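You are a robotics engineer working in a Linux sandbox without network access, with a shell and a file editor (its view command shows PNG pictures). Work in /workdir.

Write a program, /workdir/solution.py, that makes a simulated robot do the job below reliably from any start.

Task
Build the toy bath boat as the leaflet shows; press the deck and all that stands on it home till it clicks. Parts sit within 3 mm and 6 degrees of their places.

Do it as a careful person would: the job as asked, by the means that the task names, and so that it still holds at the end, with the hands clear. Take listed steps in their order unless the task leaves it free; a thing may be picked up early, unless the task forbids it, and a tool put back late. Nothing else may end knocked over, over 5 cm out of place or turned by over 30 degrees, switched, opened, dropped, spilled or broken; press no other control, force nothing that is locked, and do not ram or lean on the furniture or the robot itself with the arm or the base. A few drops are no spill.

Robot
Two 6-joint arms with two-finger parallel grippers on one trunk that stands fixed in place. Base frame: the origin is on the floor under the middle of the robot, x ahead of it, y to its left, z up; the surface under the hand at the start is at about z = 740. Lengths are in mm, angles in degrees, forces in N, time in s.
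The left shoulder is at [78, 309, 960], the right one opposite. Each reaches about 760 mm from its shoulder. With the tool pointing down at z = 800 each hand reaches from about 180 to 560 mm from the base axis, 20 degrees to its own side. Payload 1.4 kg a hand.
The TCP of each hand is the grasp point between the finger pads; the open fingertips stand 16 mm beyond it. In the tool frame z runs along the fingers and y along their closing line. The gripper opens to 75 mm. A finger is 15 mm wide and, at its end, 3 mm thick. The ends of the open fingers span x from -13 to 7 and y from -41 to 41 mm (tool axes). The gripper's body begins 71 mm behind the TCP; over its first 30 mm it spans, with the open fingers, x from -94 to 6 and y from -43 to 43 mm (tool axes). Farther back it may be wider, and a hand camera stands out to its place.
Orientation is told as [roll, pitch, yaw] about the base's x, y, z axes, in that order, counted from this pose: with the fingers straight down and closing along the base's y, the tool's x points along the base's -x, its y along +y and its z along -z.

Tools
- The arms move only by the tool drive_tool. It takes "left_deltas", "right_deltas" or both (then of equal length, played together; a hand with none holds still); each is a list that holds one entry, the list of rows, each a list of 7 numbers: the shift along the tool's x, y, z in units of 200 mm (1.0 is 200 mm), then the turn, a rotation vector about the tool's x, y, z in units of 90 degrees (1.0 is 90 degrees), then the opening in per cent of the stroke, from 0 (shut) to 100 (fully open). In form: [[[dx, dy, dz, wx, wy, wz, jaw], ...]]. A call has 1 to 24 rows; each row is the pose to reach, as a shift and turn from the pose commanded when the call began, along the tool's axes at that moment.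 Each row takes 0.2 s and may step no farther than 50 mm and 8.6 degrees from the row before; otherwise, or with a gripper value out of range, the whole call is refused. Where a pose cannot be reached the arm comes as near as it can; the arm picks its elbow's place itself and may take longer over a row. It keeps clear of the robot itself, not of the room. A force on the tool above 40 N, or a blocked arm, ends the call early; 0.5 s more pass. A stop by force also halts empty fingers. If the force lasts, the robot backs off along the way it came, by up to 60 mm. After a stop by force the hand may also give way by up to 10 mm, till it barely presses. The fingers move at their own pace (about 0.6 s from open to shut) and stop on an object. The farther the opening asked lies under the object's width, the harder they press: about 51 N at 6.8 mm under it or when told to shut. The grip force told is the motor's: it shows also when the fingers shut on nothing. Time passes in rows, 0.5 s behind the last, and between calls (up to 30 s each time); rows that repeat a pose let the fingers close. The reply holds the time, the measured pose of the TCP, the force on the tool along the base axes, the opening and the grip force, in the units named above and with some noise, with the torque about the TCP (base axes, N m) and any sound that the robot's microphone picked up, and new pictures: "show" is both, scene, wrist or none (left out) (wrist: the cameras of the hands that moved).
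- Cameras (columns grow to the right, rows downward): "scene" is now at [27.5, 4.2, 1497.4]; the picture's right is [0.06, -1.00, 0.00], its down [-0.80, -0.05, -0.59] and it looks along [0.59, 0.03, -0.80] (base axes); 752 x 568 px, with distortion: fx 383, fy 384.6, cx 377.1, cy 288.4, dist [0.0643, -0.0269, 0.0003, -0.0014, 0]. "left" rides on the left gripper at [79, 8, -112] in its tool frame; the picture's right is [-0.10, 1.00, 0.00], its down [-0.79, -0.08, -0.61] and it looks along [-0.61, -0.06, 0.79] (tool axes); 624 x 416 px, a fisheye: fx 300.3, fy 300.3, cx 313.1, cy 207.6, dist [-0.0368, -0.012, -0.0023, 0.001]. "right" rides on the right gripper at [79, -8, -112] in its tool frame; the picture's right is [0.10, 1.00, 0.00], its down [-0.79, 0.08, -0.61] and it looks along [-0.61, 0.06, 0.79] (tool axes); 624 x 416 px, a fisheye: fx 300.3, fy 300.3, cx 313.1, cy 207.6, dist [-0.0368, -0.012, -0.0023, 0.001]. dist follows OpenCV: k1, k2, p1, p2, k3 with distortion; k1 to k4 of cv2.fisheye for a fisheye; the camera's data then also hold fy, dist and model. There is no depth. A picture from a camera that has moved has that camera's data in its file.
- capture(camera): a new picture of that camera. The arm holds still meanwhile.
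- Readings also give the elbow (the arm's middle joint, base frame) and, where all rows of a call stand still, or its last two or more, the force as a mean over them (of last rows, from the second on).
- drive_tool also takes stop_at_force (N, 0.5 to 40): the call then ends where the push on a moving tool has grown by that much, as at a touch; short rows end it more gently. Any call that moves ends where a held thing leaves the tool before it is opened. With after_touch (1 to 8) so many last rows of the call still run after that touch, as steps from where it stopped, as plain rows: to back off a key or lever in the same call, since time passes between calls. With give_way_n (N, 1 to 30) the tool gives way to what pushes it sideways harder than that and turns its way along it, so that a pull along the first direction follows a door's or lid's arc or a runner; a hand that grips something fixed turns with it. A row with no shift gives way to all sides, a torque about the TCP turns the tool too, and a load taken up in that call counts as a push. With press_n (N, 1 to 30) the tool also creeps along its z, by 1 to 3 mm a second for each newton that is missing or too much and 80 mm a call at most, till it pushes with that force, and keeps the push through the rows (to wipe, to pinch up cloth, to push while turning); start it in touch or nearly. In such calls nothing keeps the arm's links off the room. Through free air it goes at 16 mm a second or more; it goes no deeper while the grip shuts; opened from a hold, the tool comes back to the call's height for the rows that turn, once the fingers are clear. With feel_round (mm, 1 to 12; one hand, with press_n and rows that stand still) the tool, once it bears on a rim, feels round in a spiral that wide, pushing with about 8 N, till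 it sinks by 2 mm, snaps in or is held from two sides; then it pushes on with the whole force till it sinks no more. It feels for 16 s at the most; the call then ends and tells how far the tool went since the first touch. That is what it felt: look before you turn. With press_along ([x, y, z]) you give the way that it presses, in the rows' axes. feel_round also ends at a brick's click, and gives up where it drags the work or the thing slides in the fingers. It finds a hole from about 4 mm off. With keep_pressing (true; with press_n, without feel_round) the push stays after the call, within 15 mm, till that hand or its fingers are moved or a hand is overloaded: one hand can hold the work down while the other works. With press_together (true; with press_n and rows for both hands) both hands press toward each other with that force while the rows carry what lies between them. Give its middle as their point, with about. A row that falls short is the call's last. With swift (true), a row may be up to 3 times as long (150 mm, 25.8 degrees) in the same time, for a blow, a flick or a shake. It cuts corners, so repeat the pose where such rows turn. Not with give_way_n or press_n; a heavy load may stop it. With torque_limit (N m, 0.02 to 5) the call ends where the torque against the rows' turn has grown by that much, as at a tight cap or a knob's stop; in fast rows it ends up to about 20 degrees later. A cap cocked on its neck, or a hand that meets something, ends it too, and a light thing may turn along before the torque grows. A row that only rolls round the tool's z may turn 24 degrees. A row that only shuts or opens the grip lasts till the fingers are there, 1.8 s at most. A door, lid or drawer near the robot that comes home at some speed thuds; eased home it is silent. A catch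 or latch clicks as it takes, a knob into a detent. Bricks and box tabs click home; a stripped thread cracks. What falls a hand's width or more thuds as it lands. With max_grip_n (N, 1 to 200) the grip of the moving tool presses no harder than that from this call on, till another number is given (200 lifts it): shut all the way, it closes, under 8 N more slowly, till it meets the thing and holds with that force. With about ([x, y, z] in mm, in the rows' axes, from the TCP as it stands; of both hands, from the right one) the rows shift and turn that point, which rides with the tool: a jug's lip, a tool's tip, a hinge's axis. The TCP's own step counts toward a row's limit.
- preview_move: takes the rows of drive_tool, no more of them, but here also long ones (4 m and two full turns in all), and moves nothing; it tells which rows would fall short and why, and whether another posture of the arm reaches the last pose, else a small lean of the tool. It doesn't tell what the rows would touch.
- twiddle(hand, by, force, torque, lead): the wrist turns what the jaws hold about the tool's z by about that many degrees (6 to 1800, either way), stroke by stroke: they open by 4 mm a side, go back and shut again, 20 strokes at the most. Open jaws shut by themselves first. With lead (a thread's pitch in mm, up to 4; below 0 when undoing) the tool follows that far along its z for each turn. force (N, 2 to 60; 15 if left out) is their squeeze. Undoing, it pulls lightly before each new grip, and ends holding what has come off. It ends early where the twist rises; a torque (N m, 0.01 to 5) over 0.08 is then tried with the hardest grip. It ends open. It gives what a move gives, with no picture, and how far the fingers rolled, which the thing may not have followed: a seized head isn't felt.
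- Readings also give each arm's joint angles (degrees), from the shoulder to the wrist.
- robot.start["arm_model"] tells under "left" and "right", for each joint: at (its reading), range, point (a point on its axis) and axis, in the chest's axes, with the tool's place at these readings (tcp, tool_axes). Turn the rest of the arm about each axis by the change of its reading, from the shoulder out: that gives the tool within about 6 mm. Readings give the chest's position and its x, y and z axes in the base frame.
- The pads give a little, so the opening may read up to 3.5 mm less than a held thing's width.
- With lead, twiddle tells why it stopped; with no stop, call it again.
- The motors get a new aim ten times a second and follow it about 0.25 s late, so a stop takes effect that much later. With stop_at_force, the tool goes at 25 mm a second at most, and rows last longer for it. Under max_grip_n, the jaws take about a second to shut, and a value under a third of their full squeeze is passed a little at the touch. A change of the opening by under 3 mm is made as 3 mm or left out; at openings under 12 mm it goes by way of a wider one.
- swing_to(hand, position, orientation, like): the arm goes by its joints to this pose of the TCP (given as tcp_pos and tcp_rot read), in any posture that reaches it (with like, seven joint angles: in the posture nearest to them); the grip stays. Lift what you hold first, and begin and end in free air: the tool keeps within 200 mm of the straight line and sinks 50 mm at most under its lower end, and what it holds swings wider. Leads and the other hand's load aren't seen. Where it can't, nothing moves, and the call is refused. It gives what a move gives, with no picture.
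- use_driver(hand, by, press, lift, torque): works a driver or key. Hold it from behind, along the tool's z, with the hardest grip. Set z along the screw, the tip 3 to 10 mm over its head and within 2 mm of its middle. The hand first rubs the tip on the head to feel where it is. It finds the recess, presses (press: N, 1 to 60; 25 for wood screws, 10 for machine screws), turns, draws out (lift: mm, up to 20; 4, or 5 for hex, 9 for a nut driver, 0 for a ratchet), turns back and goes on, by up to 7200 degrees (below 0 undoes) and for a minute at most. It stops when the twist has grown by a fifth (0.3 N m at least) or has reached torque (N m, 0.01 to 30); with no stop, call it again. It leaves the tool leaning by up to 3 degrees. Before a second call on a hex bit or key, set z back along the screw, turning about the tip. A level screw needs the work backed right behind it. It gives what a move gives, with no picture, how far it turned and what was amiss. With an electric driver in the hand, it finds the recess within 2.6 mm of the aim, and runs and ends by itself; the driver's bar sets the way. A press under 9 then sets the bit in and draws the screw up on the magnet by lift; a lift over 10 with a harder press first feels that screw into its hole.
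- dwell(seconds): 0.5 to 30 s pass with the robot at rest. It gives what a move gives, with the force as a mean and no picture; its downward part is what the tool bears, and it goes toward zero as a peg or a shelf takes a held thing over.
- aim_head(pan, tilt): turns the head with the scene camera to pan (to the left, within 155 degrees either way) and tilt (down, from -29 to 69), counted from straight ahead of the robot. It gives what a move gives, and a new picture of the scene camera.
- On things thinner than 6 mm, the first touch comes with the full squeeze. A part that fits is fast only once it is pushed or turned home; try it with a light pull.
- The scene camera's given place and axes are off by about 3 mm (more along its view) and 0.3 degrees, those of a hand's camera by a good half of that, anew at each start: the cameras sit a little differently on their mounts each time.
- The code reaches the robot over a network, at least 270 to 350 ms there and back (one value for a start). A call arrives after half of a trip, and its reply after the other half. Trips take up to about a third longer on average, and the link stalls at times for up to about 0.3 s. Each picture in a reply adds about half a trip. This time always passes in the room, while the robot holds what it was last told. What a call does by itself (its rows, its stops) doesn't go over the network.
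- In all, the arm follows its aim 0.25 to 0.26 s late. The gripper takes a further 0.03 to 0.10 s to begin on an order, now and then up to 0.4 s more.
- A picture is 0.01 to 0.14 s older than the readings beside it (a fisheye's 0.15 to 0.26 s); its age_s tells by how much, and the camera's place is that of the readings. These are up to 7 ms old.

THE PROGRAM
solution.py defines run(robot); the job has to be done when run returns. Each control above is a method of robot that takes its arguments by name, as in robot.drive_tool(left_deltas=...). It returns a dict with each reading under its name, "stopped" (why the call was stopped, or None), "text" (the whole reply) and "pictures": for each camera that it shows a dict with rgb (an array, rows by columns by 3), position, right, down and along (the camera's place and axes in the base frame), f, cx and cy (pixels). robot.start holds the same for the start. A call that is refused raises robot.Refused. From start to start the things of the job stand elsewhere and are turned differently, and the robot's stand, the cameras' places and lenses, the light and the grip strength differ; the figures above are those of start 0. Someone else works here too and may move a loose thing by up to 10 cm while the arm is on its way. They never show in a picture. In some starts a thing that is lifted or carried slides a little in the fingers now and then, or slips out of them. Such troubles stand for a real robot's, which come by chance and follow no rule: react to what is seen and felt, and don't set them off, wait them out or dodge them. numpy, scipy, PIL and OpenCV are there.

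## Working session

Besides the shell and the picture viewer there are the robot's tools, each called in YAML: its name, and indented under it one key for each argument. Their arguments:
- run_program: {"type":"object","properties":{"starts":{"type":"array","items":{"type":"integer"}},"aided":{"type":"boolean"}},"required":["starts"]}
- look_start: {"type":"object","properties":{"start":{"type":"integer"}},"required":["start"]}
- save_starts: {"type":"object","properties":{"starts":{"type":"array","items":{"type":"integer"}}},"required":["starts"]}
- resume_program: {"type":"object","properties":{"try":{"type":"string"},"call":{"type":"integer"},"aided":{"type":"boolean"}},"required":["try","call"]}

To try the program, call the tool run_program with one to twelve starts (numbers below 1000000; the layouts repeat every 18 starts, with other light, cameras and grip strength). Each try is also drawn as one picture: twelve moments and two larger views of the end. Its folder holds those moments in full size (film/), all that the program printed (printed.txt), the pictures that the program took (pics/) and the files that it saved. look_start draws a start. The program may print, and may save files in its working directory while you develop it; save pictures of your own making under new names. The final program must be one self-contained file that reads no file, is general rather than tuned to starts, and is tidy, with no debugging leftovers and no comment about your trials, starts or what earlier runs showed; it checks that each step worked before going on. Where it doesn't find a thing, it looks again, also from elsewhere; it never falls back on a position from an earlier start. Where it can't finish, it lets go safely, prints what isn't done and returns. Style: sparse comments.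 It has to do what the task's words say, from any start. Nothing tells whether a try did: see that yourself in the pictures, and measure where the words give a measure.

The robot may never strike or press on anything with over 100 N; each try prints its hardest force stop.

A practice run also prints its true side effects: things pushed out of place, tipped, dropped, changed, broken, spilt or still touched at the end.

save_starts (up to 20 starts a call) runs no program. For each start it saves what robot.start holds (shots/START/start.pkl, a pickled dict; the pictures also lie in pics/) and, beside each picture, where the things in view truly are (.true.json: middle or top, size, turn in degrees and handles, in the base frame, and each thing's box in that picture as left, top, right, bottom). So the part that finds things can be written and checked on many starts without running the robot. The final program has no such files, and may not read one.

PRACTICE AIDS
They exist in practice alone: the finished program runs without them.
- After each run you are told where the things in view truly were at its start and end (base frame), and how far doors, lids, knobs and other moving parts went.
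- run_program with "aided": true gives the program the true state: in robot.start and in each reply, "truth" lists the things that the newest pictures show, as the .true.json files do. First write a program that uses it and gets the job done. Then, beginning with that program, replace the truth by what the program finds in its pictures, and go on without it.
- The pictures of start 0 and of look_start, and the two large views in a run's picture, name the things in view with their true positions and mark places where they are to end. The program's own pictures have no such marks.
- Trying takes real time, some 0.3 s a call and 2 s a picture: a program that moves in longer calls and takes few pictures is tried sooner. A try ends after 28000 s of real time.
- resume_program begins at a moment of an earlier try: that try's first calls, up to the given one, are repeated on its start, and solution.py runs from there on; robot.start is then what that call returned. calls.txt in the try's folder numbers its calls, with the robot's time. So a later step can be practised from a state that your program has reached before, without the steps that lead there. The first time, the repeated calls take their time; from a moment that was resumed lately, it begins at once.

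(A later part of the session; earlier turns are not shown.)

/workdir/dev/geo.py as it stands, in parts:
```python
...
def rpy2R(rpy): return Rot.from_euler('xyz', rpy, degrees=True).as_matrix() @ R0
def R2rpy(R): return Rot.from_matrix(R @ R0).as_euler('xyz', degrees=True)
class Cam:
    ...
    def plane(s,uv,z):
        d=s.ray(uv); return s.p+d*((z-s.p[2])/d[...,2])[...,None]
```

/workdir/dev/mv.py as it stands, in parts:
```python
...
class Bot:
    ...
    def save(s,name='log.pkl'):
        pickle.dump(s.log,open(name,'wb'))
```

run_program:
  starts: [3]
  aided: true

```text
start 3: the program ran to its end; ended at 22 s after 11 calls; force stops 0; side effects: none; picture: runs/002_start3/film.png
truly, at the start (base frame, mm): red boat hull middle [353.0, 207.0, 760.0], turned -160.0 degrees; steel ballast block middle [507.0, 556.0, 749.0], turned 69.0 degrees; green paddle axle middle [508.0, 414.0, 765.0], turned -129.0 degrees; orange life ring middle [680.0, 62.0, 744.0], turned 81.0 degrees; orange life ring middle [425.0, 493.0, 744.0], turned 93.0 degrees; beige boat deck middle [515.0, 73.0, 757.0], turned -96.0 degrees; black bollard middle [566.0, 228.0, 748.0], turned 45.0 degrees; black bollard middle [439.0, 308.0, 748.0], turned 149.0 degrees; white cabin middle [405.0, -8.0, 758.0], turned -80.0 degrees; blue wheelhouse middle [503.0, -111.0, 753.0], turned 85.0 degrees; red roof middle [624.0, 195.0, 749.0], turned 91.0 degrees; green beacon middle [581.0, -264.0, 749.0], turned -166.0 degrees; white mast middle [608.0, -76.0, 795.0], turned -81.0 degrees; blue pennant middle [470.0, -245.0, 744.0], turned -74.0 degrees; yellow smokestack middle [758.0, 71.0, 749.0], turned 42.0 degrees; yellow smokestack middle [425.0, -124.0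, 749.0], turned 16.0 degrees
truly, at the end (base frame, mm): red boat hull middle [353.0, 207.0, 760.0], turned -160.0 degrees; steel ballast block middle [507.0, 556.0, 749.0], turned 69.0 degrees; green paddle axle middle [508.0, 414.0, 765.0], turned -129.0 degrees; orange life ring middle [680.0, 62.0, 744.0], turned 81.0 degrees; orange life ring middle [425.0, 493.0, 744.0], turned 93.0 degrees; beige boat deck middle [515.0, 73.0, 757.0], turned -96.0 degrees; black bollard middle [566.0, 228.0, 748.0], turned 45.0 degrees; black bollard middle [439.0, 308.0, 748.0], turned 149.0 degrees; white cabin middle [405.0, -8.0, 758.0], turned -80.0 degrees; blue wheelhouse middle [503.0, -111.0, 753.0], turned 85.0 degrees; red roof middle [624.0, 195.0, 749.0], turned 91.0 degrees; green beacon middle [581.0, -264.0, 749.0], turned -166.0 degrees; white mast middle [608.0, -76.0, 795.0], turned -81.0 degrees; blue pennant middle [470.0, -245.0, 744.0], turned -74.0 degrees; yellow smokestack middle [758.0, 71.0, 749.0], turned 42.0 degrees; yellow smokestack middle [425.0, -124.0, 749.0], turned 16.0 degrees
 [-0.6, -29.1, 0.3]
left_ft_force: [-11.6, 1.8, -1.7]
left_moment: [0.01, -0.11, 0.0]
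left_grip_width: 75.0
left_grip_force: 0.0
left_joint angles: [8.5, 47.1, 0.0, 61.0, 43.1, 93.7, 7.7]
left_elbow: [271.0, 268.9, 1140.0]
right_tcp_pos: [352.9, -412.7, 985.7]
right_tcp_rot: [-0.4, 2.7, 4.5]
right_ft_force: [-2.2, 0.1, -0.9]
right_moment: [0.0, -0.03, -0.04]
right_grip_width: 75.0
right_grip_force: 0.0
right_joint angles: [-17.3, 20.5, 0.0, 79.6, 82.3, 91.4, -21.8]
right_elbow: [167.1, -333.0, 1207.0]
left joints allow a turn about the tool's z of: [130.0, -110.0]
chest position: [-0.0, 0.1, 959.9]
chest axes: [[1.0, 0.0, 0.0], [0.0, 1.0, 0.0], [0.0, 0.0, 1.0]]
head pan, tilt: [5.5, 58.1]
[680, 120, 960] [0, -35, 0]
time_s: 19.6
left_tcp_pos: [604.4, 154.6, 941.9]
left_tcp_rot: [-0.5, -28.5, 0.0]
left_ft_force: [-2.5, 0.6, 1.5]
left_moment: [-0.04, -0.01, -0.07]
left_grip_width: 75.0
left_grip_force: 0.0
left_joint angles: [15.9, 64.7, 0.0, 15.2, 72.4, 97.0, 14.1]
left_elbow: [309.1, 229.0, 1073.1]
left hand out of reach, approached as far as the arm can: row 3 (row 3: the arm can't take that pose from this posture; short by 7.0 mm and 0.0 degrees)
right_tcp_pos: [353.0, -412.6, 985.7]
right_tcp_rot: [-0.4, 2.7, 4.5]
right_ft_force: [-2.1, 1.2, -1.1]
right_moment: [0.02, 0.02, -0.06]
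right_grip_width: 75.0
right_grip_force: 0.0
right_joint angles: [-17.3, 20.5, 0.0, 79.5, 82.3, 91.4, -21.8]
right_elbow: [167.1, -333.0, 1207.0]
left joints allow a turn about the tool's z of: [0.0, -10.0]
chest position: [-0.0, 0.1, 959.9]
chest axes: [[1.0, 0.0, 0.0], [0.0, 1.0, 0.0], [0.0, 0.0, 1.0]]
head pan, tilt: [5.5, 58.1]
[680, 120, 880] [0, -35, 0]
time_s: 21.3
left_tcp_pos: [590.6, 157.5, 860.0]
left_tcp_rot: [-0.4, -27.9, 0.1]
left_ft_force: [-12.3, 4.1, -1.7]
left_moment: [-0.06, -0.08, -0.02]
left_grip_width: 75.0
left_grip_force: 0.0
left_joint angles: [16.0, 51.9, 0.0, 58.6, 42.5, 97.0, 14.3]
left_elbow: [278.9, 237.1, 1123.1]
right_tcp_pos: [353.0, -412.8, 985.8]
right_tcp_rot: [-0.4, 2.7, 4.5]
right_ft_force: [-3.2, -0.1, -1.8]
right_moment: [0.02, -0.02, 0.03]
right_grip_width: 75.0
right_grip_force: 0.0
right_joint angles: [-17.3, 20.5, 0.0, 79.5, 82.3, 91.4, -21.8]
right_elbow: [167.1, -333.0, 1207.0]
left joints allow a turn about the tool's z of: [130.0, -100.0]
chest position: [-0.0, 0.1, 959.9]
chest axes: [[1.0, 0.0, 0.0], [0.0, 1.0, 0.0], [0.0, 0.0, 1.0]]
head pan, tilt: [5.5, 58.1]
dict_keys(['stopped', 'text', 'taken', 'truth', 'pictures'])
taken
```

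```bash
cd /workdir; ls runs/002_start3 runs/002_start3/pics; cat runs/002_start3/calls.txt | cut -c1-200; grep -v -e chest -e head -e grip -e elbow -e moment runs/002_start3/printed.txt | head -75
```

```text
runs/002_start3:
calls.txt
film
film.png
log.pkl
pics
printed.txt
solution.py

runs/002_start3/pics:
000_left.json
000_left.png
000_right.json
000_right.png
000_scene.json
000_scene.png
001_right.json
001_right.png
002_right.json
002_right.png
003_right.json
003_right.png
005_right.json
005_right.png
006_right.json
006_right.png
007_right.json
007_right.png
009_left.json
009_left.png
010_left.json
010_left.png
011_left.json
011_left.png
013_left.json
013_left.png
014_scene.json
014_scene.png
1 3.1 s drive_tool
2 4.6 s drive_tool
3 6.2 s drive_tool
4 7.9 s drive_tool
5 9.7 s drive_tool
6 13.4 s drive_tool
7 16.0 s drive_tool
8 17.6 s drive_tool
9 19.6 s drive_tool
10 21.3 s drive_tool
11 21.9 s capture
/workdir/runs/002_start3 ['Refused', 'start']
[560, -150, 950] [0, -30, 15]
time_s: 3.1
left_tcp_pos: [343.4, 242.1, 963.5]
left_tcp_rot: [-0.3, 0.2, 0.1]
left_ft_force: [0.7, 0.8, 0.0]
left_joint angles: [9.9, 13.4, 0.0, 93.4, 73.3, 89.7, 10.0]
right_tcp_pos: [558.7, -150.0, 950.9]
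right_tcp_rot: [0.0, -30.1, 15.0]
right_ft_force: [-2.2, -1.8, 0.5]
right_joint angles: [16.9, 39.0, 0.0, 61.1, 49.7, 90.9, 1.6]
right joints allow a turn about the tool's z of: [120.0, -120.0]
[680, -60, 960] [0, -35, 5]
time_s: 4.6
left_tcp_pos: [343.6, 242.5, 963.4]
left_tcp_rot: [-0.3, 0.2, 0.2]
left_ft_force: [-0.4, -0.3, -0.5]
left_joint angles: [9.8, 13.4, 0.0, 93.4, 73.3, 89.7, 10.0]
right_tcp_pos: [606.8, -116.1, 954.5]
right_tcp_rot: [0.1, -32.5, 11.2]
right_ft_force: [2.2, 0.3, -1.2]
right_joint angles: [19.3, 61.6, 0.0, 19.9, 66.2, 94.3, 6.8]
right hand out of reach, approached as far as the arm can: row 2 (row 2: the arm can't take that pose from this posture; short by 18.0 mm and 1.0 degrees)
right joints allow a turn about the tool's z of: [20.0, -30.0]
[680, -60, 880] [0, -35, 5]
time_s: 6.2
left_tcp_pos: [343.5, 242.0, 963.4]
left_tcp_rot: [-0.3, 0.2, 0.1]
left_ft_force: [0.0, -0.6, -0.5]
left_joint angles: [9.9, 13.4, 0.0, 93.4, 73.3, 89.7, 10.0]
right_tcp_pos: [602.1, -116.0, 871.8]
right_tcp_rot: [0.0, -32.1, 11.3]
right_ft_force: [5.6, 1.2, 0.7]
right_joint angles: [19.4, 53.2, 0.0, 55.0, 40.0, 94.3, 6.9]
right joints allow a turn about the tool's z of: [110.0, -120.0]
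[660, 60, 960] [0, -35, 10]
time_s: 7.9
left_tcp_pos: [343.5, 242.1, 963.4]
left_tcp_rot: [-0.3, 0.2, 0.1]
left_ft_force: [0.1, 0.4, 0.2]
left_joint angles: [9.9, 13.4, 0.0, 93.4, 73.3, 89.7, 10.0]
right_tcp_pos: [582.7, -32.2, 934.7]
right_tcp_rot: [0.5, -33.1, 14.5]
right_ft_force: [3.7, 0.6, 0.1]
right_joint angles: [28.2, 64.6, 0.0, 18.8, 64.1, 97.0, 11.5]
right hand out of reach, approached as far as the arm can: row 3 (row 3: the arm can't take that pose from this posture; short by 7.0 mm and 0.0 degrees)
right joints allow a turn about the tool's z of: [10.0, -130.0]
[660, 60, 860] [0, -35, 10]
time_s: 9.7
left_tcp_pos: [343.5, 242.0, 963.4]
left_tcp_rot: [-0.3, 0.2, 0.1]
left_ft_force: [0.5, -0.4, -0.3]
left_joint angles: [9.9, 13.4, 0.0, 93.4, 73.3, 89.7, 10.0]
right_tcp_pos: [574.5, -34.2, 829.4]
right_tcp_rot: [0.2, -31.9, 14.7]
right_ft_force: [2.0, 0.9, -0.2]
right_joint angles: [28.4, 57.7, 0.0, 56.1, 35.1, 97.0, 11.7]
right joints allow a turn about the tool's z of: [100.0, -130.0]
[400, -300, 1000] [0, 0, 0]
time_s: 13.4
left_tcp_pos: [343.5, 242.0, 963.4]
left_tcp_rot: [-0.3, 0.2, 0.1]
left_ft_force: [1.0, -1.0, -0.1]
left_joint angles: [9.9, 13.4, 0.0, 93.4, 73.3, 89.7, 10.0]
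right_tcp_pos: [352.8, -413.1, 985.5]
right_tcp_rot: [-0.4, 2.7, 4.5]
right_ft_force: [-5.9, 2.4, -2.0]
right_joint angles: [-17.4, 20.5, 0.0, 79.6, 82.3, 91.4, -21.8]
right joints allow a turn about the tool's z of: [150.0, -100.0]
[680, 220, 960] [0, -35, 0]
time_s: 16.0
left_tcp_pos: [601.9, 225.3, 953.5]
left_tcp_rot: [-0.2, -26.0, 0.2]
left_ft_force: [2.8, -1.2, 0.5]
left_joint angles: [8.3, 60.3, 0.0, 20.5, 73.3, 93.5, 7.6]
```

View /workdir/runs/002_start3/film.png

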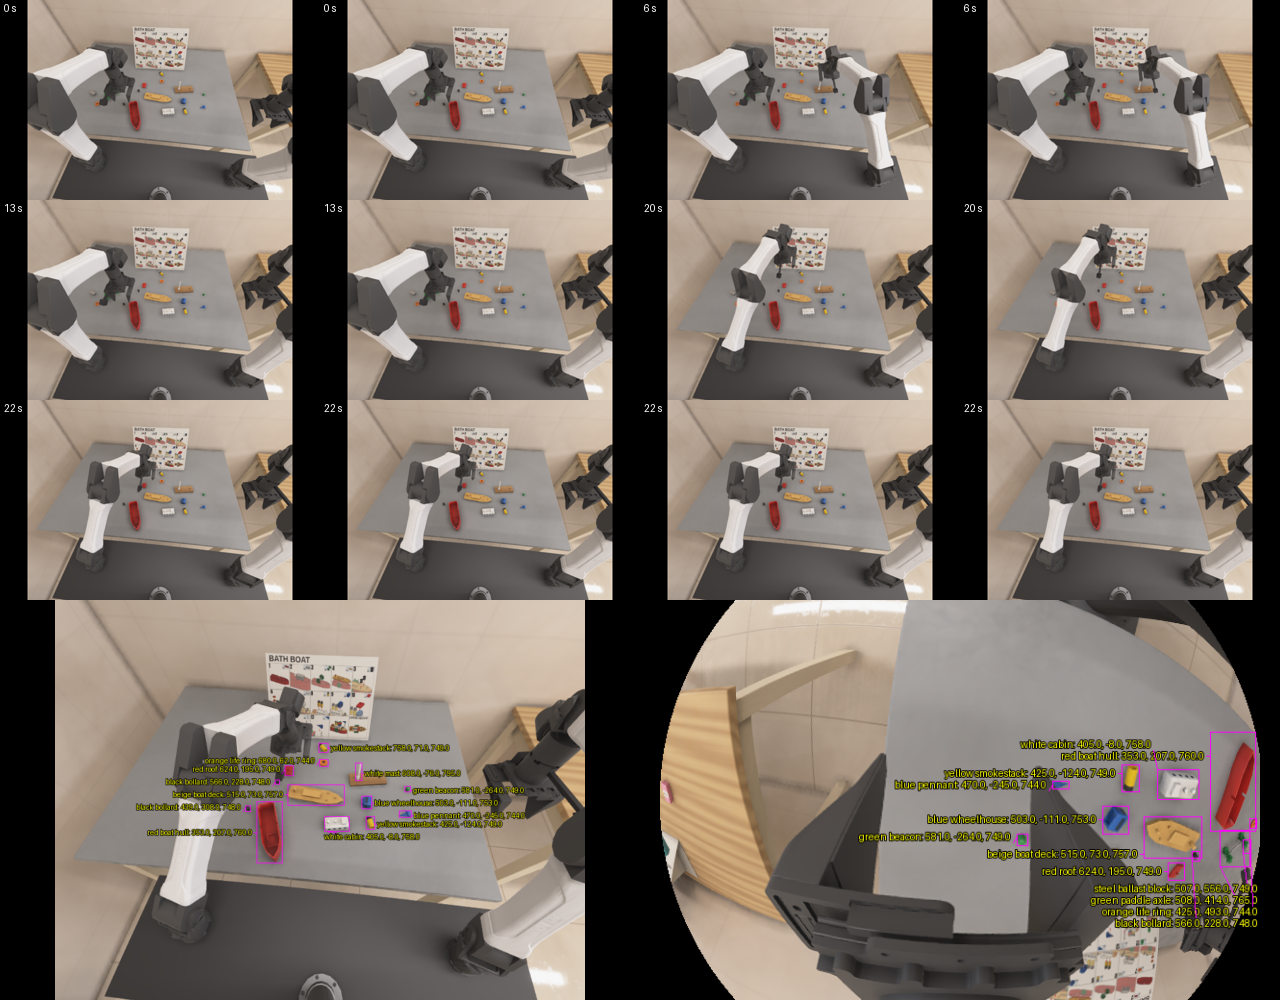

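```bash
cd /workdir; python3 -c "
from PIL import Image
import glob
fs=sorted(glob.glob('runs/002_start3/pics/0[01][1-9]_[lr]*.png')+glob.glob('runs/002_start3/pics/010_*.png'))
fs=[f for f in fs if '007' not in f][:9]
im=Image.new('RGB',(624*3,416*3))
for i,f in enumerate(fs):
    im.paste(Image.open(f).rotate(180),(624*(i%3),416*(i//3)))
im.save('/tmp/a.png')
"
```

```text
(no output)
```

View /tmp/a.png

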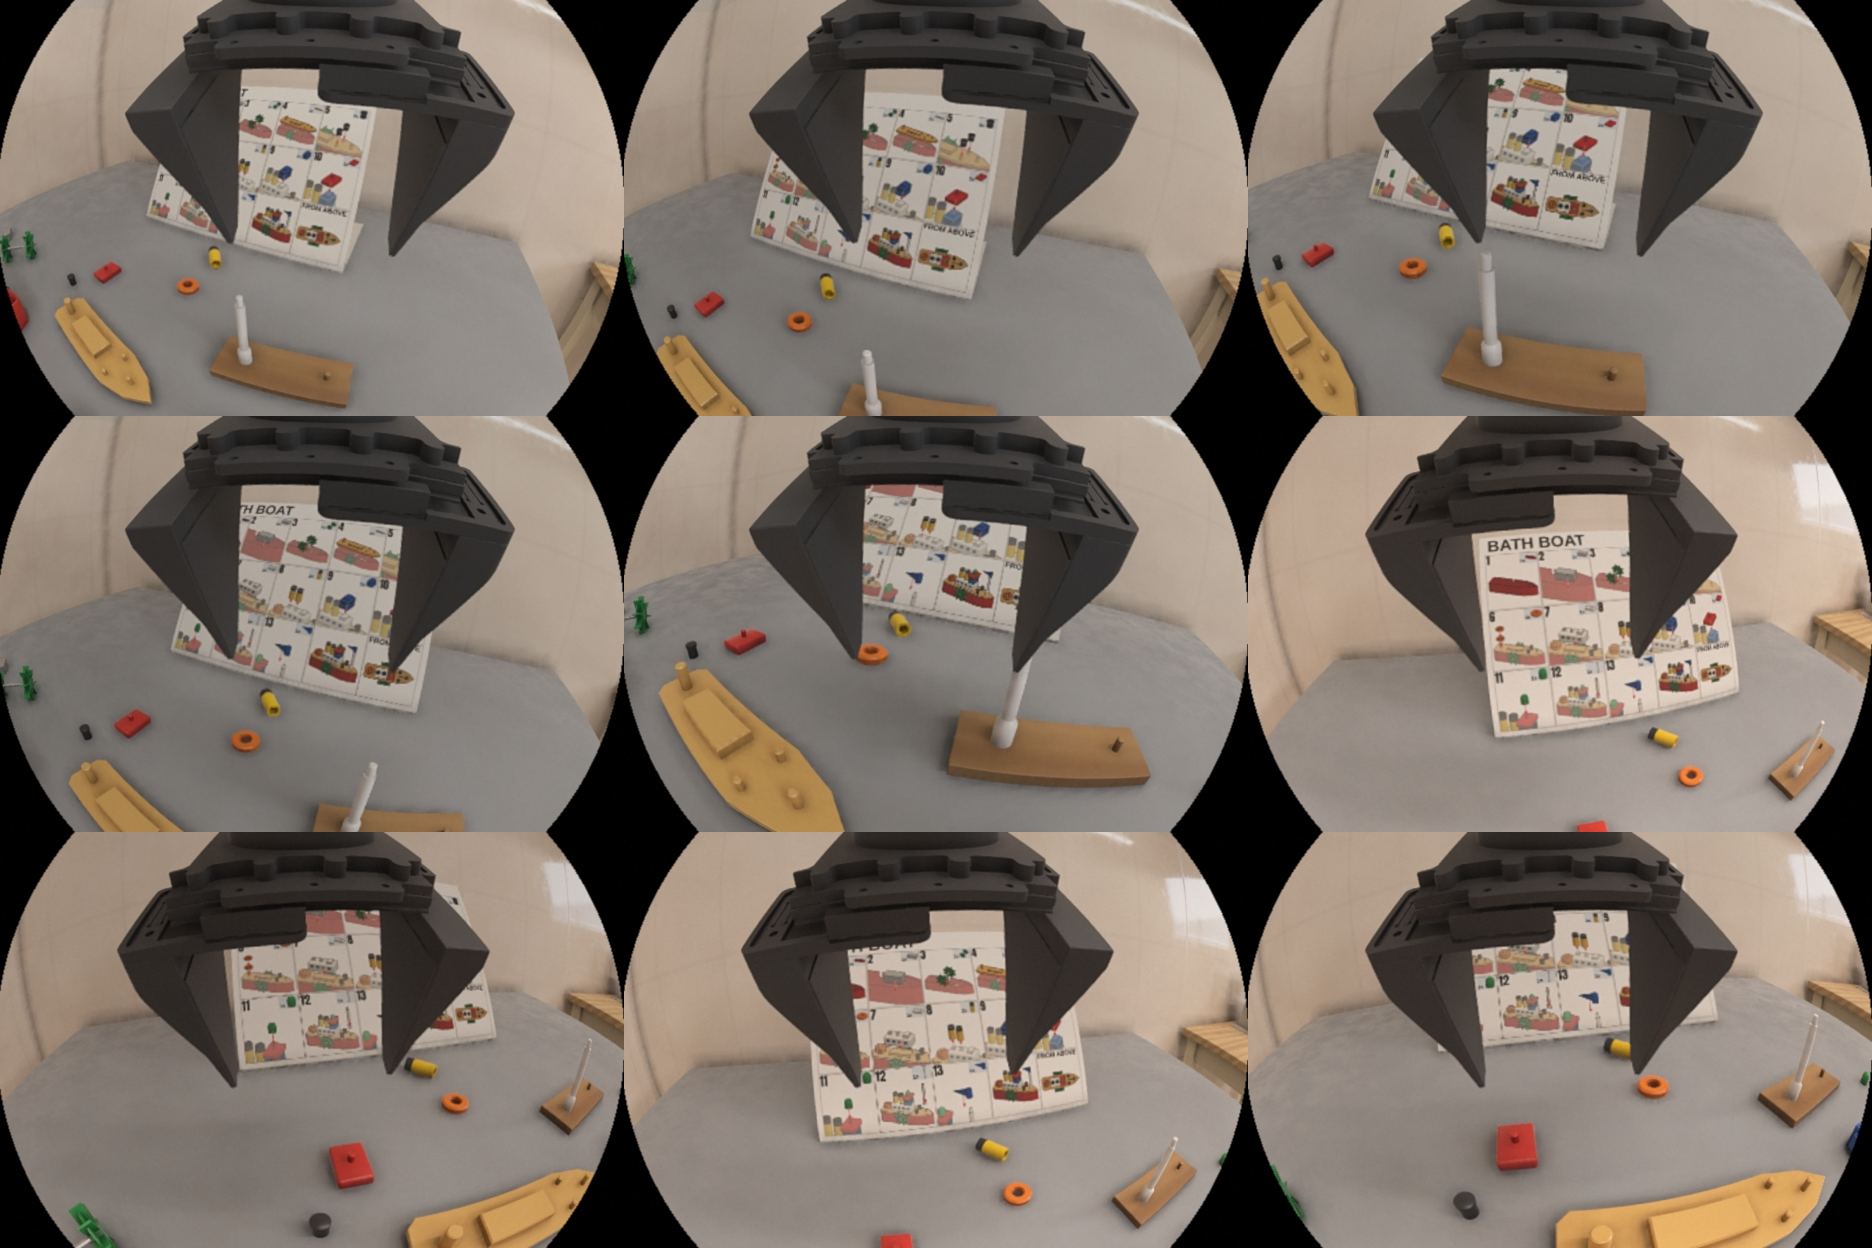

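```bash
cd /workdir; cat > dev/kin0.py <<'EOF'
from geo import *
np.set_printoptions(precision=3,suppress=True,linewidth=160)
def fk(m,q,all=False):
    R=np.eye(3); t=np.zeros(3); pts=[];axs=[]
    for i in range(7):
        a=np.array(m['axis'][i]); p=np.array(m['point'][i])
        pts.append(R@p+t); axs.append(R@a)
        if np.linalg.norm(a)<.5: continue
        Q=Rot.from_rotvec(a/np.linalg.norm(a)*np.radians(q[i]-m['at'][i])).as_matrix()
        t=t+R@(p-Q@p); R=R@Q
    out=R@np.array(m['tcp'])+t, R@np.array(m['tool_axes']).T
    return out+(np.array(pts),np.array(axs)) if all else out
if __name__=='__main__':
  for s in (0,3):
    d=pickle.load(open(f'shots/{s}/start.pkl','rb'))
    for h in ('left','right'):
        p,R,pts,axs=fk(d['arm_model'][h],[0,0,0,90,0,90,0],True)
        print(h,p,'\n',R,'\n',np.c_[pts,axs])
  log=pickle.load(open('runs/002_start3/log.pkl','rb'))
  for tag,r in log:
    for h in ('left','right'):
        p,R=fk(d['arm_model'][h],r[h+'_joint angles'])
        print(h,p+r['chest position']-r[h+'_tcp_pos'],R2rpy(R)-r[h+'_tcp_rot'])
EOF
python3 dev/kin0.py; python3 - <<'EOF'
import json,numpy as np
for s in range(18):
    seen={}
    for c in ['scene','left','right']:
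        for t in json.load(open(f'/workdir/shots/{s}/pics/000_{c}.true.json'))['things']:
            seen[(t['name'],tuple(t['centre']))]=t
    out=[]
    for k,t in sorted(seen.items()):
        x,y,z=t['centre']; dl=np.hypot(x-60,y-300); dr=np.hypot(x-60,y+300)
        if min(dl,dr)>530 or 'hull' in t['name']: out.append(f"{t['name'].split()[-1]}:{int(min(dl,dr))}"+(f'({int(x)},{int(y)},{int(t["yaw"])})' if 'hull' in t['name'] else ''))
    print(s,len(seen),' '.join(out), {(t['name'].split()[-1],t['tilt']) for t in seen.values() if t['tilt']})
EOF
```

```text
left [565.302 299.971 279.944] 
 [[-0.  0.  1.]
 [ 0.  1. -0.]
 [-1. -0.  0.]] 
 [[ 60.    300.    -40.9     0.      0.     -1.   ]
 [ 79.991 300.006  -0.      0.      1.      0.   ]
 [ 79.991 300.006  -0.      0.      0.      0.   ]
 [ 79.955 299.937 263.962   0.      1.      0.   ]
 [324.994 299.957 323.985   0.      1.      0.   ]
 [398.928 300.011 363.484  -0.      0.      1.   ]
 [434.3   300.002 323.967  -1.      0.     -0.   ]]
right [ 565.284 -300.002  280.071] 
 [[-0.  0.  1.]
 [-0.  1. -0.]
 [-1. -0. -0.]] 
 [[  60.    -300.     -40.9      0.       0.       1.   ]
 [  80.024 -299.938    0.      -0.       1.       0.   ]
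 [  80.024 -299.938    0.       0.       0.       0.   ]
 [  79.996 -299.974  264.      -0.       1.       0.   ]
 [ 324.969 -300.014  324.034   -0.       1.       0.   ]
 [ 399.031 -300.049  363.572    0.       0.      -1.   ]
 [ 434.27  -300.028  324.032    1.      -0.      -0.   ]]
left [565.3   299.999 279.933] 
 [[-0. -0.  1.]
 [ 0.  1.  0.]
 [-1.  0.  0.]] 
 [[ 60.    300.    -40.9     0.      0.     -1.   ]
 [ 80.008 299.95    0.     -0.      1.      0.   ]
 [ 80.008 299.95    0.      0.      0.      0.   ]
 [ 79.983 299.968 263.948  -0.      1.      0.   ]
 [325.06  300.019 323.956  -0.      1.      0.   ]
 [399.071 299.996 363.417   0.      0.      1.   ]
 [434.361 300.052 323.926  -1.     -0.     -0.   ]]
right [ 565.28  -300.026  280.036] 
 [[ 0. -0.  1.]
 [ 0.  1.  0.]
 [-1. -0.  0.]] 
 [[  60.    -300.     -40.9      0.       0.       1.   ]
 [  80.037 -299.969    0.      -0.       1.       0.   ]
 [  80.037 -299.969    0.       0.       0.       0.   ]
 [  80.002 -299.978  264.042   -0.       1.      -0.   ]
 [ 325.01  -299.944  323.996   -0.       1.      -0.   ]
 [ 398.963 -300.019  363.52     0.       0.      -1.   ]
 [ 434.315 -299.991  323.988    1.       0.       0.   ]]
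left [ 0.177 -0.14  -0.341] [ 0.022 -0.047 -0.002]
right [0.001 0.144 0.518] [ 0.035 -0.124  0.05 ]
left [ 0.078 -0.044 -0.241] [ 0.022 -0.047 -0.002]
right [0.362 0.079 0.174] [-0.072 -0.066  0.048]
left [ 0.077 -0.04  -0.241] [ 0.022 -0.047 -0.002]
right [ 0.198 -0.585 -0.416] [ 0.008  0.029 -0.026]
left [ 0.077 -0.14  -0.241] [ 0.022 -0.047 -0.002]
right [ 0.718 -0.193  0.561] [-0.055 -0.073  0.027]
left [ 0.077 -0.04  -0.241] [ 0.022 -0.047 -0.002]
right [ 0.02  -0.502 -0.237] [-0.021  0.088  0.001]
left [ 0.077 -0.04  -0.241] [ 0.022 -0.047 -0.002]
right [ 0.148 -0.003 -0.11 ] [-0.01   0.036 -0.079]
left [0.303 0.089 0.409] [-0.011 -0.116 -0.048]
right [ 0.245  0.108 -0.31 ] [-0.01   0.036  0.021]
left [-0.176 -0.089 -0.375] [ 0.044  0.091 -0.008]
right [ 0.245  0.108 -0.31 ] [-0.01   0.036  0.021]
left [-0.018  0.436  0.272] [-0.058  0.005  0.068]
right [ 0.514 -0.107  0.041] [-0.047 -0.057  0.019]
left [ 0.111  0.279 -0.327] [-0.046  0.079 -0.009]
right [ 0.514  0.093 -0.059] [-0.047 -0.057  0.019]
0 16 pennant:665 hull:660(695,-118,-90) block:610 cabin:596 mast:557 {('pennant', 90), ('wheelhouse', 90), ('smokestack', 90)}
1 16 deck:710 bollard:550 axle:601 ring:641 hull:474(486,-91,161) block:630 cabin:656 mast:574 smokestack:553 {('pennant', 90), ('wheelhouse', 90), ('smokestack', 90)}
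2 16 pennant:626 wheelhouse:661 ring:591 hull:317(363,205,-178) roof:588 mast:568 {('pennant', 90), ('wheelhouse', 90), ('smokestack', 90)}
3 16 ring:664 hull:307(353,207,-160) roof:573 mast:592 smokestack:734 {('pennant', 90), ('wheelhouse', 90), ('smokestack', 90)}
4 16 deck:662 bollard:628 pennant:626 wheelhouse:687 beacon:538 hull:534(549,84,-91) mast:559 {('pennant', 90), ('wheelhouse', 90), ('smokestack', 90)}
5 16 bollard:554 hull:660(675,-60,-48) mast:628 smokestack:562 {('pennant', 90), ('wheelhouse', 90), ('smokestack', 90)}
6 16 deck:559 wheelhouse:620 axle:549 ring:664 hull:297(314,-145,87) mast:564 smokestack:576 {('pennant', 90), ('wheelhouse', 90), ('smokestack', 90)}
7 16 deck:563 ring:589 hull:472(520,-193,-1) mast:534 {('pennant', 90), ('wheelhouse', 90), ('smokestack', 90)}
8 16 deck:562 beacon:648 axle:599 hull:514(500,33,-84) mast:634 {('pennant', 90), ('wheelhouse', 90), ('smokestack', 90)}
9 16 beacon:671 hull:615(622,48,83) {('pennant', 90), ('wheelhouse', 90), ('smokestack', 90)}
10 16 deck:548 bollard:556 axle:576 hull:272(299,-169,133) {('pennant', 90), ('wheelhouse', 90), ('smokestack', 90)}
11 16 deck:539 axle:673 hull:483(463,33,-93) mast:569 {('pennant', 90), ('wheelhouse', 90), ('smokestack', 90)}
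12 16 deck:543 axle:685 ring:566 ring:592 hull:347(406,270,40) cabin:653 mast:664 smokestack:534 {('pennant', 90), ('wheelhouse', 90), ('smokestack', 90)}
13 16 pennant:597 hull:432(425,-68,-90) roof:551 smokestack:575 {('pennant', 90), ('wheelhouse', 90), ('smokestack', 90)}
14 16 bollard:538 bollard:574 pennant:625 axle:573 hull:306(360,239,-157) block:576 mast:530 smokestack:608 {('pennant', 90), ('wheelhouse', 90), ('smokestack', 90)}
15 16 deck:620 wheelhouse:696 axle:644 hull:445(469,124,93) roof:730 block:662 mast:551 smokestack:612 {('pennant', 90), ('wheelhouse', 90), ('smokestack', 90)}
16 16 wheelhouse:574 hull:299(325,-160,-173) roof:582 {('pennant', 90), ('wheelhouse', 90), ('smokestack', 90)}
17 16 bollard:587 pennant:547 beacon:660 ring:587 hull:334(392,263,36) mast:600 {('pennant', 90), ('wheelhouse', 90), ('smokestack', 90)}
```

```bash
cd /workdir; cat > dev/kin.py <<'EOF'
from geo import *
np.set_printoptions(precision=2,suppress=True,linewidth=160)
LO=np.array([-148,-88,2,-88,2,-118.]); HI=np.array([173,118,175,88,178,118.])
def Rx(a): c,s=np.cos(a),np.sin(a); return np.array([[1,0,0],[0,c,-s],[0,s,c]])
def Ry(a): c,s=np.cos(a),np.sin(a); return np.array([[c,0,s],[0,1,0],[-s,0,c]])
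def Rz(a): c,s=np.cos(a),np.sin(a); return np.array([[c,-s,0],[s,c,0],[0,0,1]])
T0=np.array([[0,0,1],[0,1,0],[-1,0,0.]])
def fk(h,q,all=False):
    s=1 if h=='right' else -1; q=np.radians(q)
    R=Rz(s*q[0]); sh=np.array([60,-300*s,960.])+R@[20,0,0]
    R=R@Ry(q[1]); el=sh+R@[0,0,264]
    R=R@Ry(q[2]-np.pi/2); w=el+R@[245,0,60]
    R=R@Ry(q[3]); w2=w+R@[74,0,0]
    R=R@Rz(-s*(q[4]-np.pi/2))@Rx(s*q[5])
    p=w2+R@[166.3,0,-44]
    return (p,R@T0,sh,el,w,w2) if all else (p,R@T0)
def ik(h,p,R):
    s=1 if h=='right' else -1
    w2=np.asarray(p)-44*R[:,0]-166.3*R[:,2]-[60,-300*s,960]
    a=np.arctan2(w2[1],w2[0]); M=Rz(-a)@R@T0.T
    b=np.arcsin(np.clip(M[1,0],-1,1)); phi=np.arctan2(-M[2,0],M[0,0])
    c=np.arctan2(-M[1,2],M[1,1])
    r=np.hypot(w2[0],w2[1])-20-74*np.cos(phi); z=w2[2]+74*np.sin(phi)
    L2=np.hypot(245,60); d=np.hypot(r,z)
    k=(d*d-264**2-L2**2)/(2*264*L2)
    if abs(k)>1: return None
    e=np.arccos(k); q2=np.arctan2(r,z)-np.arctan2(L2*np.sin(e),264+L2*np.cos(e))
    q3=e+np.arctan2(60,245)
    q4=(phi-q2-q3+np.pi/2+np.pi)%(2*np.pi)-np.pi
    return np.degrees([s*a,q2,q3,q4,np.pi/2-s*b,s*c])
def ok(h,p,R,m=2):
    q=ik(h,p,R); return q is not None and (q>LO+m).all() and (q<HI-m).all() and q[2]>24
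def q6(r,h): return np.array(r[h+'_joint angles'])[[0,1,3,4,5,6]]
if __name__=='__main__':
  log=pickle.load(open('runs/002_start3/log.pkl','rb'))
  for tag,r in log[:8]:
    for h in ('left','right'):
        p,R=fk(h,q6(r,h))
        print(h,p-r[h+'_tcp_pos'],R2rpy(R)-r[h+'_tcp_rot'],ik(h,r[h+'_tcp_pos'],rpy2R(r[h+'_tcp_rot']))-q6(r,h))
EOF
python3 dev/kin.py
python3 -c "
from PIL import Image
im=Image.new('RGB',(376*6,284*3))
for i in range(18):
    im.paste(Image.open(f'/workdir/shots/{i}/pics/000_scene.png').crop((94,40,658,466)).resize((376,284),Image.LANCZOS),(376*(i%6),284*(i//6)))
im.save('/tmp/a.png')
"
```

```text
left [ 0.14 -0.23 -0.24] [ 0.02 -0.05 -0.  ] [-0.05 -0.   -0.05  0.09 -0.03 -0.05]
right [-0.06  0.05  0.56] [ 0.03 -0.11  0.05] [ 0.01  0.14 -0.14  0.11  0.06  0.05]
left [ 0.05 -0.13 -0.14] [ 0.02 -0.05 -0.  ] [-0.04  0.03 -0.06  0.07 -0.03 -0.04]
right [ 0.27 -0.02  0.22] [-0.08 -0.05  0.05] [-0.01 -0.23  0.49 -0.21 -0.06  0.04]
left [ 0.04 -0.13 -0.14] [ 0.02 -0.05 -0.  ] [-0.04  0.03 -0.06  0.07 -0.03 -0.04]
right [ 0.14 -0.68 -0.37] [ 0.    0.04 -0.03] [ 0.08 -0.03 -0.02  0.01  0.03  0.04]
left [ 0.04 -0.23 -0.14] [ 0.02 -0.05 -0.  ] [-0.05  0.02 -0.05  0.07 -0.03 -0.05]
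right [ 0.63 -0.31  0.61] [-0.06 -0.06  0.03] [ 0.04 -0.8   1.72 -0.87 -0.04  0.06]
left [ 0.04 -0.13 -0.14] [ 0.02 -0.05 -0.  ] [-0.04  0.03 -0.06  0.07 -0.03 -0.04]
right [-0.04 -0.6  -0.19] [-0.03  0.1   0.  ] [ 0.05 -0.03  0.05 -0.12  0.02  0.03]
left [ 0.04 -0.13 -0.14] [ 0.02 -0.05 -0.  ] [-0.04  0.03 -0.06  0.07 -0.03 -0.04]
right [ 0.08 -0.06 -0.04] [-0.01  0.05 -0.08] [ 0.   -0.07  0.08 -0.05 -0.02 -0.08]
left [ 0.32 -0.01  0.45] [-0.01 -0.12 -0.05] [ 0.01  0.08 -0.09  0.13  0.02  0.05]
right [ 0.18  0.05 -0.24] [-0.01  0.05  0.02] [-0.03 -0.07  0.03 -0.   -0.02 -0.01]
left [-0.16 -0.19 -0.29] [ 0.04  0.09 -0.01] [-0.03 -0.08  0.1  -0.12 -0.04 -0.03]
right [ 0.18  0.05 -0.24] [-0.01  0.05  0.02] [-0.03 -0.07  0.03 -0.   -0.02 -0.01]
```

View /tmp/a.png

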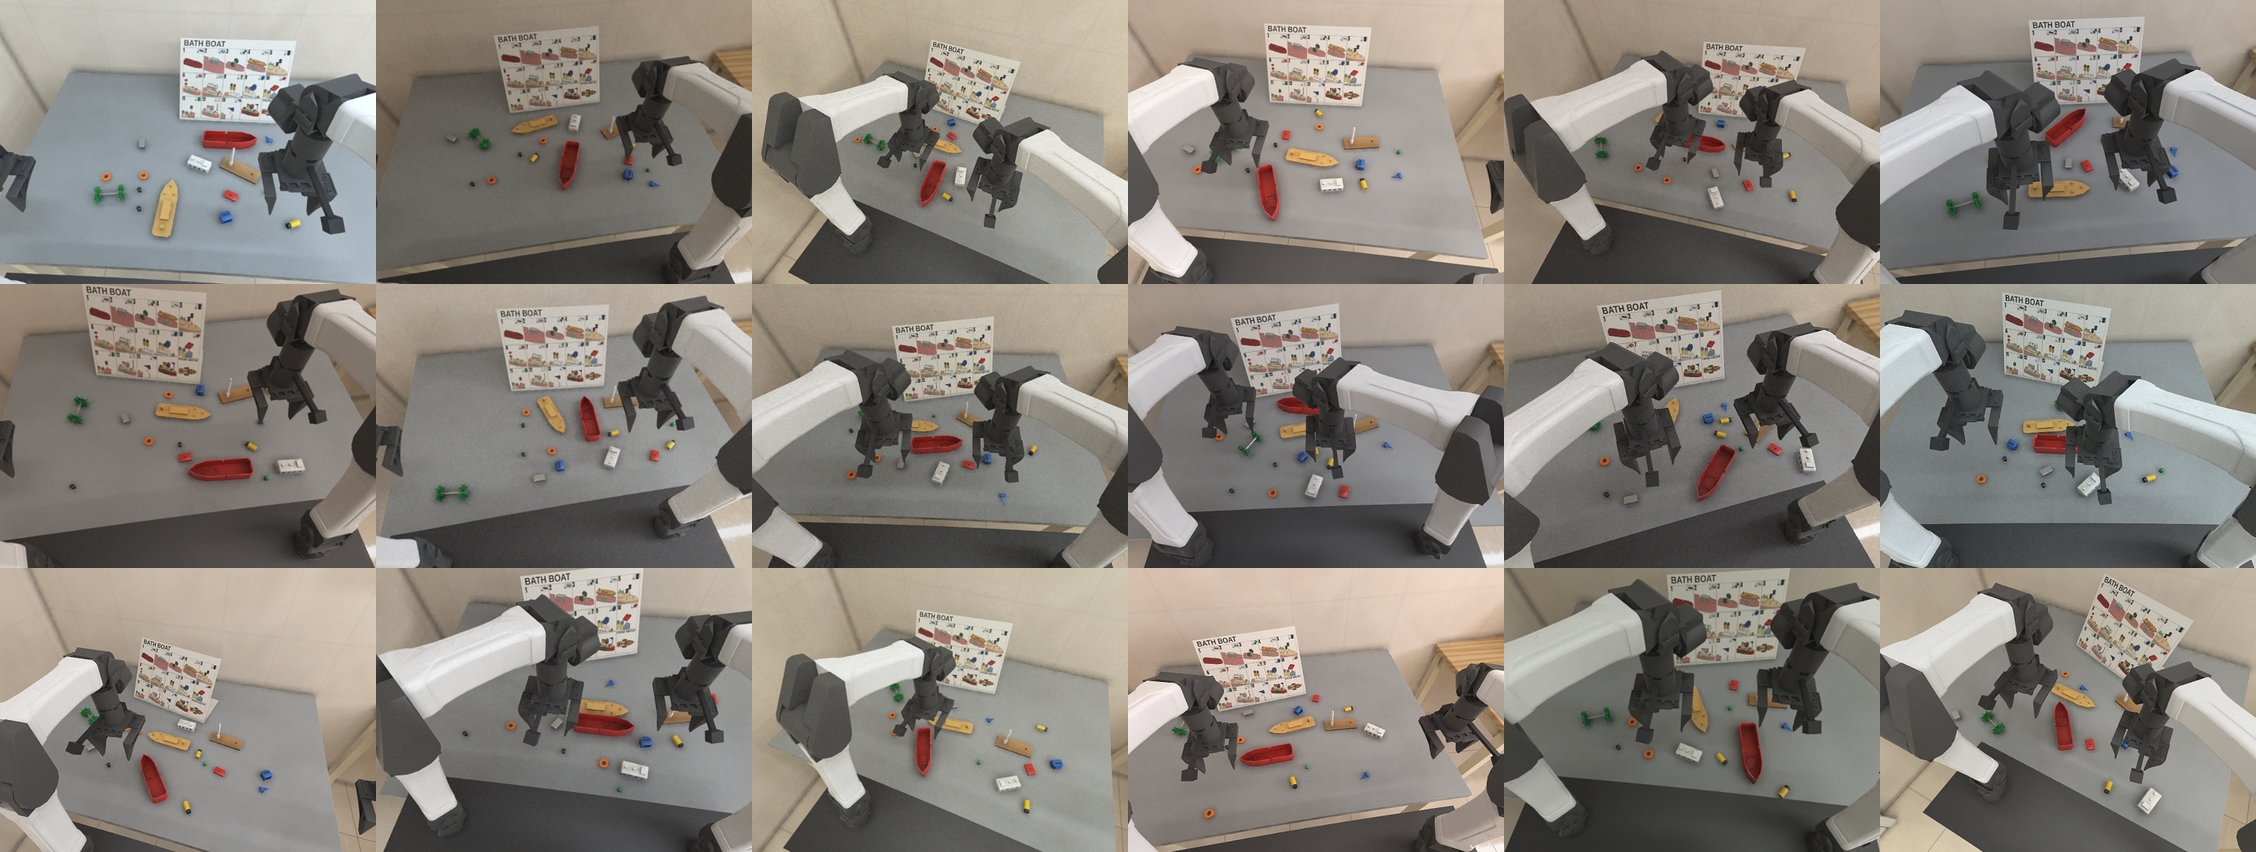

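```bash
cd /workdir; python3 -c "
import sys; sys.path.insert(0,'dev')
from kin import *
d=pickle.load(open('shots/6/start.pkl','rb'))
c=Cam(d['pictures']['scene'])
print(c.plane([[232,176],[395,188]],740))
for z in (980,1000,1020,1040): 
  P=c.plane([[217,38],[404,52]],z); print(P,np.linalg.norm(P[0]-P[1]))
for h,p,rpy in [('left',[720,280,1000],[0,-70,-2]),('left',[720,150,1000],[0,-70,-12]),('left',[690,280,900],[0,-60,0]),('left',[690,150,900],[0,-60,-10]),('left',[690,20,900],[0,-60,-20]),('left',[700,20,1000],[0,-70,-20]),('right',[720,-80,1000],[0,-70,15]),('right',[700,-80,900],[0,-60,15])]:
  print(ik(h,p,rpy2R(rpy)))
"
```

```text
[[ 798.11  291.1   740.  ]
 [ 705.01 -141.77  740.  ]]
[[ 985.4   249.23  980.  ]
 [ 884.98 -178.48  980.  ]] 439.3381360785913
[[ 947.23  239.09 1000.  ]
 [ 850.77 -171.75 1000.  ]] 422.0106607846219
[[ 909.06  228.95 1020.  ]
 [ 816.57 -165.02 1020.  ]] 404.6831854906526
[[ 870.89  218.81 1040.  ]
 [ 782.36 -158.29 1040.  ]] 387.3557101966833
[ 1.66 42.73 67.95 -0.68 89.68 -0.11]
[13.02 47.39 59.82  2.79 90.96  0.35]
[ 2.25 45.31 78.72 -4.01 91.95  1.13]
[14.18 49.42 71.27 -0.62 93.62  2.09]
[24.81 61.88 47.82 10.39 94.17  2.41]
[24.55 55.   46.    9.06 94.27  1.56]
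[19.31 53.85 48.13  8.08 94.05  1.48]
[19.84 57.48 56.22  6.38 94.19  2.43]
```

```bash
cd /workdir; cat > dev/mv.py <<'EOF'
import sys; sys.path.insert(0,'/workdir/dev')
from kin import *
class Bot:
    def __init__(s,robot):
        s.r=robot; s.last=dict(robot.start); s.log=[('start',dict(robot.start),{})]
        s.cmd={h:s.pose(h) for h in ('left','right')}
        s.jaw={h:100 for h in ('left','right')}
    def pose(s,h):
        return np.array(s.last[h+'_tcp_pos'],float), rpy2R(s.last[h+'_tcp_rot'])
    def note(s,r,tag=''):
        s.last.update(r); s.log.append((tag,dict(r),dict(s.cmd))); return r
    def go(s,h,p,R,jaw=None,show='none',step=40,hold=1,tag='go',**kw):
        p=np.array(p,float)
        if jaw is None: jaw=s.jaw[h]
        s.jaw[h]=jaw
        if not ok(h,p,R,0): print('UNREACHABLE',h,p,R2rpy(R),ik(h,p,R)); return None
        while True:
            p0,Q=s.cmd[h]
            d=Q.T@(p-p0); w=Rot.from_matrix(Q.T@R).as_rotvec(degrees=True)
            n=max(1,int(np.ceil(max(np.linalg.norm(d)/step,np.linalg.norm(w)/8))))
            m=min(n,24-hold)
            rows=[list(d*(i+1)/n/200)+list(w*(i+1)/n/90)+[jaw] for i in range(m)]
            rows+=[rows[-1]]*hold
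            r=s.r.drive_tool(**{h+'_deltas':[[[float(x) for x in row] for row in rows]]},show=show if m==n else 'none',**kw)
            s.cmd[h]=(p0+Q@d*m/n,Q@Rot.from_rotvec(w*m/n,degrees=True).as_matrix())
            s.note(r,tag)
            if r['stopped'] or 'out of reach' in r['text']:
                print('stopped',r['stopped'],[l for l in r['text'].split('\n') if 'reach' in l]); s.cmd[h]=s.pose(h); return r
            if m==n: return r
    def snap(s,c,tag='snap'):
        return s.note(s.r.capture(camera=c),tag)
    def save(s,name='log.pkl'):
        pickle.dump(s.log,open(name,'wb'))
EOF
cat > solution.py <<'EOF'
import sys,os; sys.path.insert(0,'/workdir/dev')
from mv import *
def run(robot):
    b=Bot(robot)
    b.go('right',[300,-400,1000],rpy2R([0,0,0]))
    for h,p,rpy in [('left',[550,280,1000],[0,-40,0]),('left',[770,230,990],[0,-70,-5]),('left',[760,140,990],[0,-70,-12]),('left',[745,60,990],[0,-70,-18]),('left',[720,60,920],[0,-55,-18]),('left',[735,140,920],[0,-55,-12]),('left',[745,230,920],[0,-55,-5]),
                    ('left',[720,230,860],[0,-42,-5]),('left',[700,140,860],[0,-42,-12]),('left',[680,60,860],[0,-42,-18]),('left',[550,280,1000],[0,-40,0]),('left',[300,400,1000],[0,0,0]),
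                    ('right',[550,-200,1000],[0,-40,0]),('right',[760,-120,990],[0,-70,10]),('right',[745,-30,990],[0,-70,15]),('right',[720,-30,920],[0,-55,15]),('right',[720,-120,920],[0,-55,10]),('right',[680,-110,860],[0,-42,10]),('right',[680,-30,860],[0,-42,15])]:
        r=b.go(h,p,rpy2R(rpy),show='wrist' if p[0]>600 else 'none')
        if r: print(p,rpy,b.pose(h)[0]-p,R2rpy(b.pose(h)[1])-rpy)
    b.save()
EOF
```

```text
(no output)
```

run_program:
  starts: [6]
  aided: true

```text
start 6: the program ran to its end; ended at 22 s after 9 calls; force stops 0; side effects: none; picture: runs/003_start6/film.png
truly, at the start (base frame, mm): red boat hull middle [314.0, -145.0, 760.0], turned 87.0 degrees; steel ballast block middle [563.0, 158.0, 749.0], turned -163.0 degrees; green paddle axle middle [609.0, 321.0, 765.0], turned 77.0 degrees; orange life ring middle [458.0, 78.0, 744.0], turned -24.0 degrees; orange life ring middle [657.0, -8.0, 744.0], turned -71.0 degrees; beige boat deck middle [564.0, -57.0, 757.0], turned -104.0 degrees; black bollard middle [323.0, 321.0, 748.0], turned 122.0 degrees; black bollard middle [430.0, -29.0, 748.0], turned 21.0 degrees; white cabin middle [301.0, -375.0, 758.0], turned -93.0 degrees; blue wheelhouse middle [658.0, -133.0, 753.0], turned 73.0 degrees; red roof middle [381.0, -41.0, 749.0], turned 4.0 degrees; green beacon middle [275.0, -292.0, 749.0], turned 157.0 degrees; white mast middle [621.0, -234.0, 795.0], turned -81.0 degrees; blue pennant middle [499.0, -334.0, 744.0], turned 160.0 degrees; yellow smokestack middle [393.0, -271.0, 749.0], turned 45.0 degrees; yellow smokestack middle [628.0, -400.0, 749.0], turned 21.0 degrees
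truly, at the end (base frame, mm): red boat hull middle [314.0, -145.0, 760.0], turned 87.0 degrees; steel ballast block middle [563.0, 158.0, 749.0], turned -163.0 degrees; green paddle axle middle [609.0, 321.0, 765.0], turned 77.0 degrees; orange life ring middle [458.0, 78.0, 744.0], turned -24.0 degrees; orange life ring middle [657.0, -8.0, 744.0], turned -71.0 degrees; beige boat deck middle [564.0, -57.0, 757.0], turned -104.0 degrees; black bollard middle [323.0, 321.0, 748.0], turned 122.0 degrees; black bollard middle [430.0, -29.0, 748.0], turned 21.0 degrees; white cabin middle [301.0, -375.0, 758.0], turned -93.0 degrees; blue wheelhouse middle [658.0, -133.0, 753.0], turned 73.0 degrees; red roof middle [381.0, -41.0, 749.0], turned 4.0 degrees; green beacon middle [275.0, -292.0, 749.0], turned 157.0 degrees; white mast middle [621.0, -234.0, 795.0], turned -81.0 degrees; yellow smokestack middle [393.0, -271.0, 749.0], turned 45.0 degrees; yellow smokestack middle [628.0, -400.0, 749.0], turned 21.0 degrees; peg board middle [627.0, -274.0, 750.0], turned -81.0 degrees
[550, 280, 1000] [0, -40, 0] [-1.9  1.1 -0.2] [-0.1  0.2 -0.1]
[770, 230, 990] [0, -70, -5] [-1.7  0.5 14.3] [-0.6 -1.7  0.9]
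[760, 140, 990] [0, -70, -12] [-2.3  1.7 -4. ] [-0.1  0.6  0.3]
UNREACHABLE left [745.  60. 990.] [ -0. -70. -18.] None
UNREACHABLE left [720.  60. 920.] [  0. -55. -18.] None
UNREACHABLE left [735. 140. 920.] [  0. -55. -12.] None
UNREACHABLE left [745. 230. 920.] [  0. -55.  -5.] [ 6.   70.59 22.63 31.78 90.82  0.57]
UNREACHABLE left [720. 230. 860.] [  0. -42.  -5.] None
UNREACHABLE left [700. 140. 860.] [  0. -42. -12.] None
UNREACHABLE left [680.  60. 860.] [  0. -42. -18.] None
[550, 280, 1000] [0, -40, 0] [ 2.  -0.6 10.5] [-0.  -0.5 -0.1]
[300, 400, 1000] [0, 0, 0] [ 3.2 -0.5 -1.2] [-0.3  0.   0.1]
[550, -200, 1000] [0, -40, 0] [-1.6 -1.5  1.2] [ 0.2  0.2 -0.1]
UNREACHABLE right [ 760. -120.  990.] [ -0. -70.  10.] [15.49 70.89 17.42 21.78 95.16  1.88]
UNREACHABLE right [745. -30. 990.] [  0. -70.  15.] None
UNREACHABLE right [720. -30. 920.] [  0. -55.  15.] None
[720, -120, 920] [0, -55, 10] [-1.1 -2.8  2.7] [-0.3 -0.1 -0.4]
[680, -110, 860] [0, -42, 10] [-1.  -2.7  1.4] [-0.3  0.   0.1]
UNREACHABLE right [680. -30. 860.] [  0. -42.  15.] None
```

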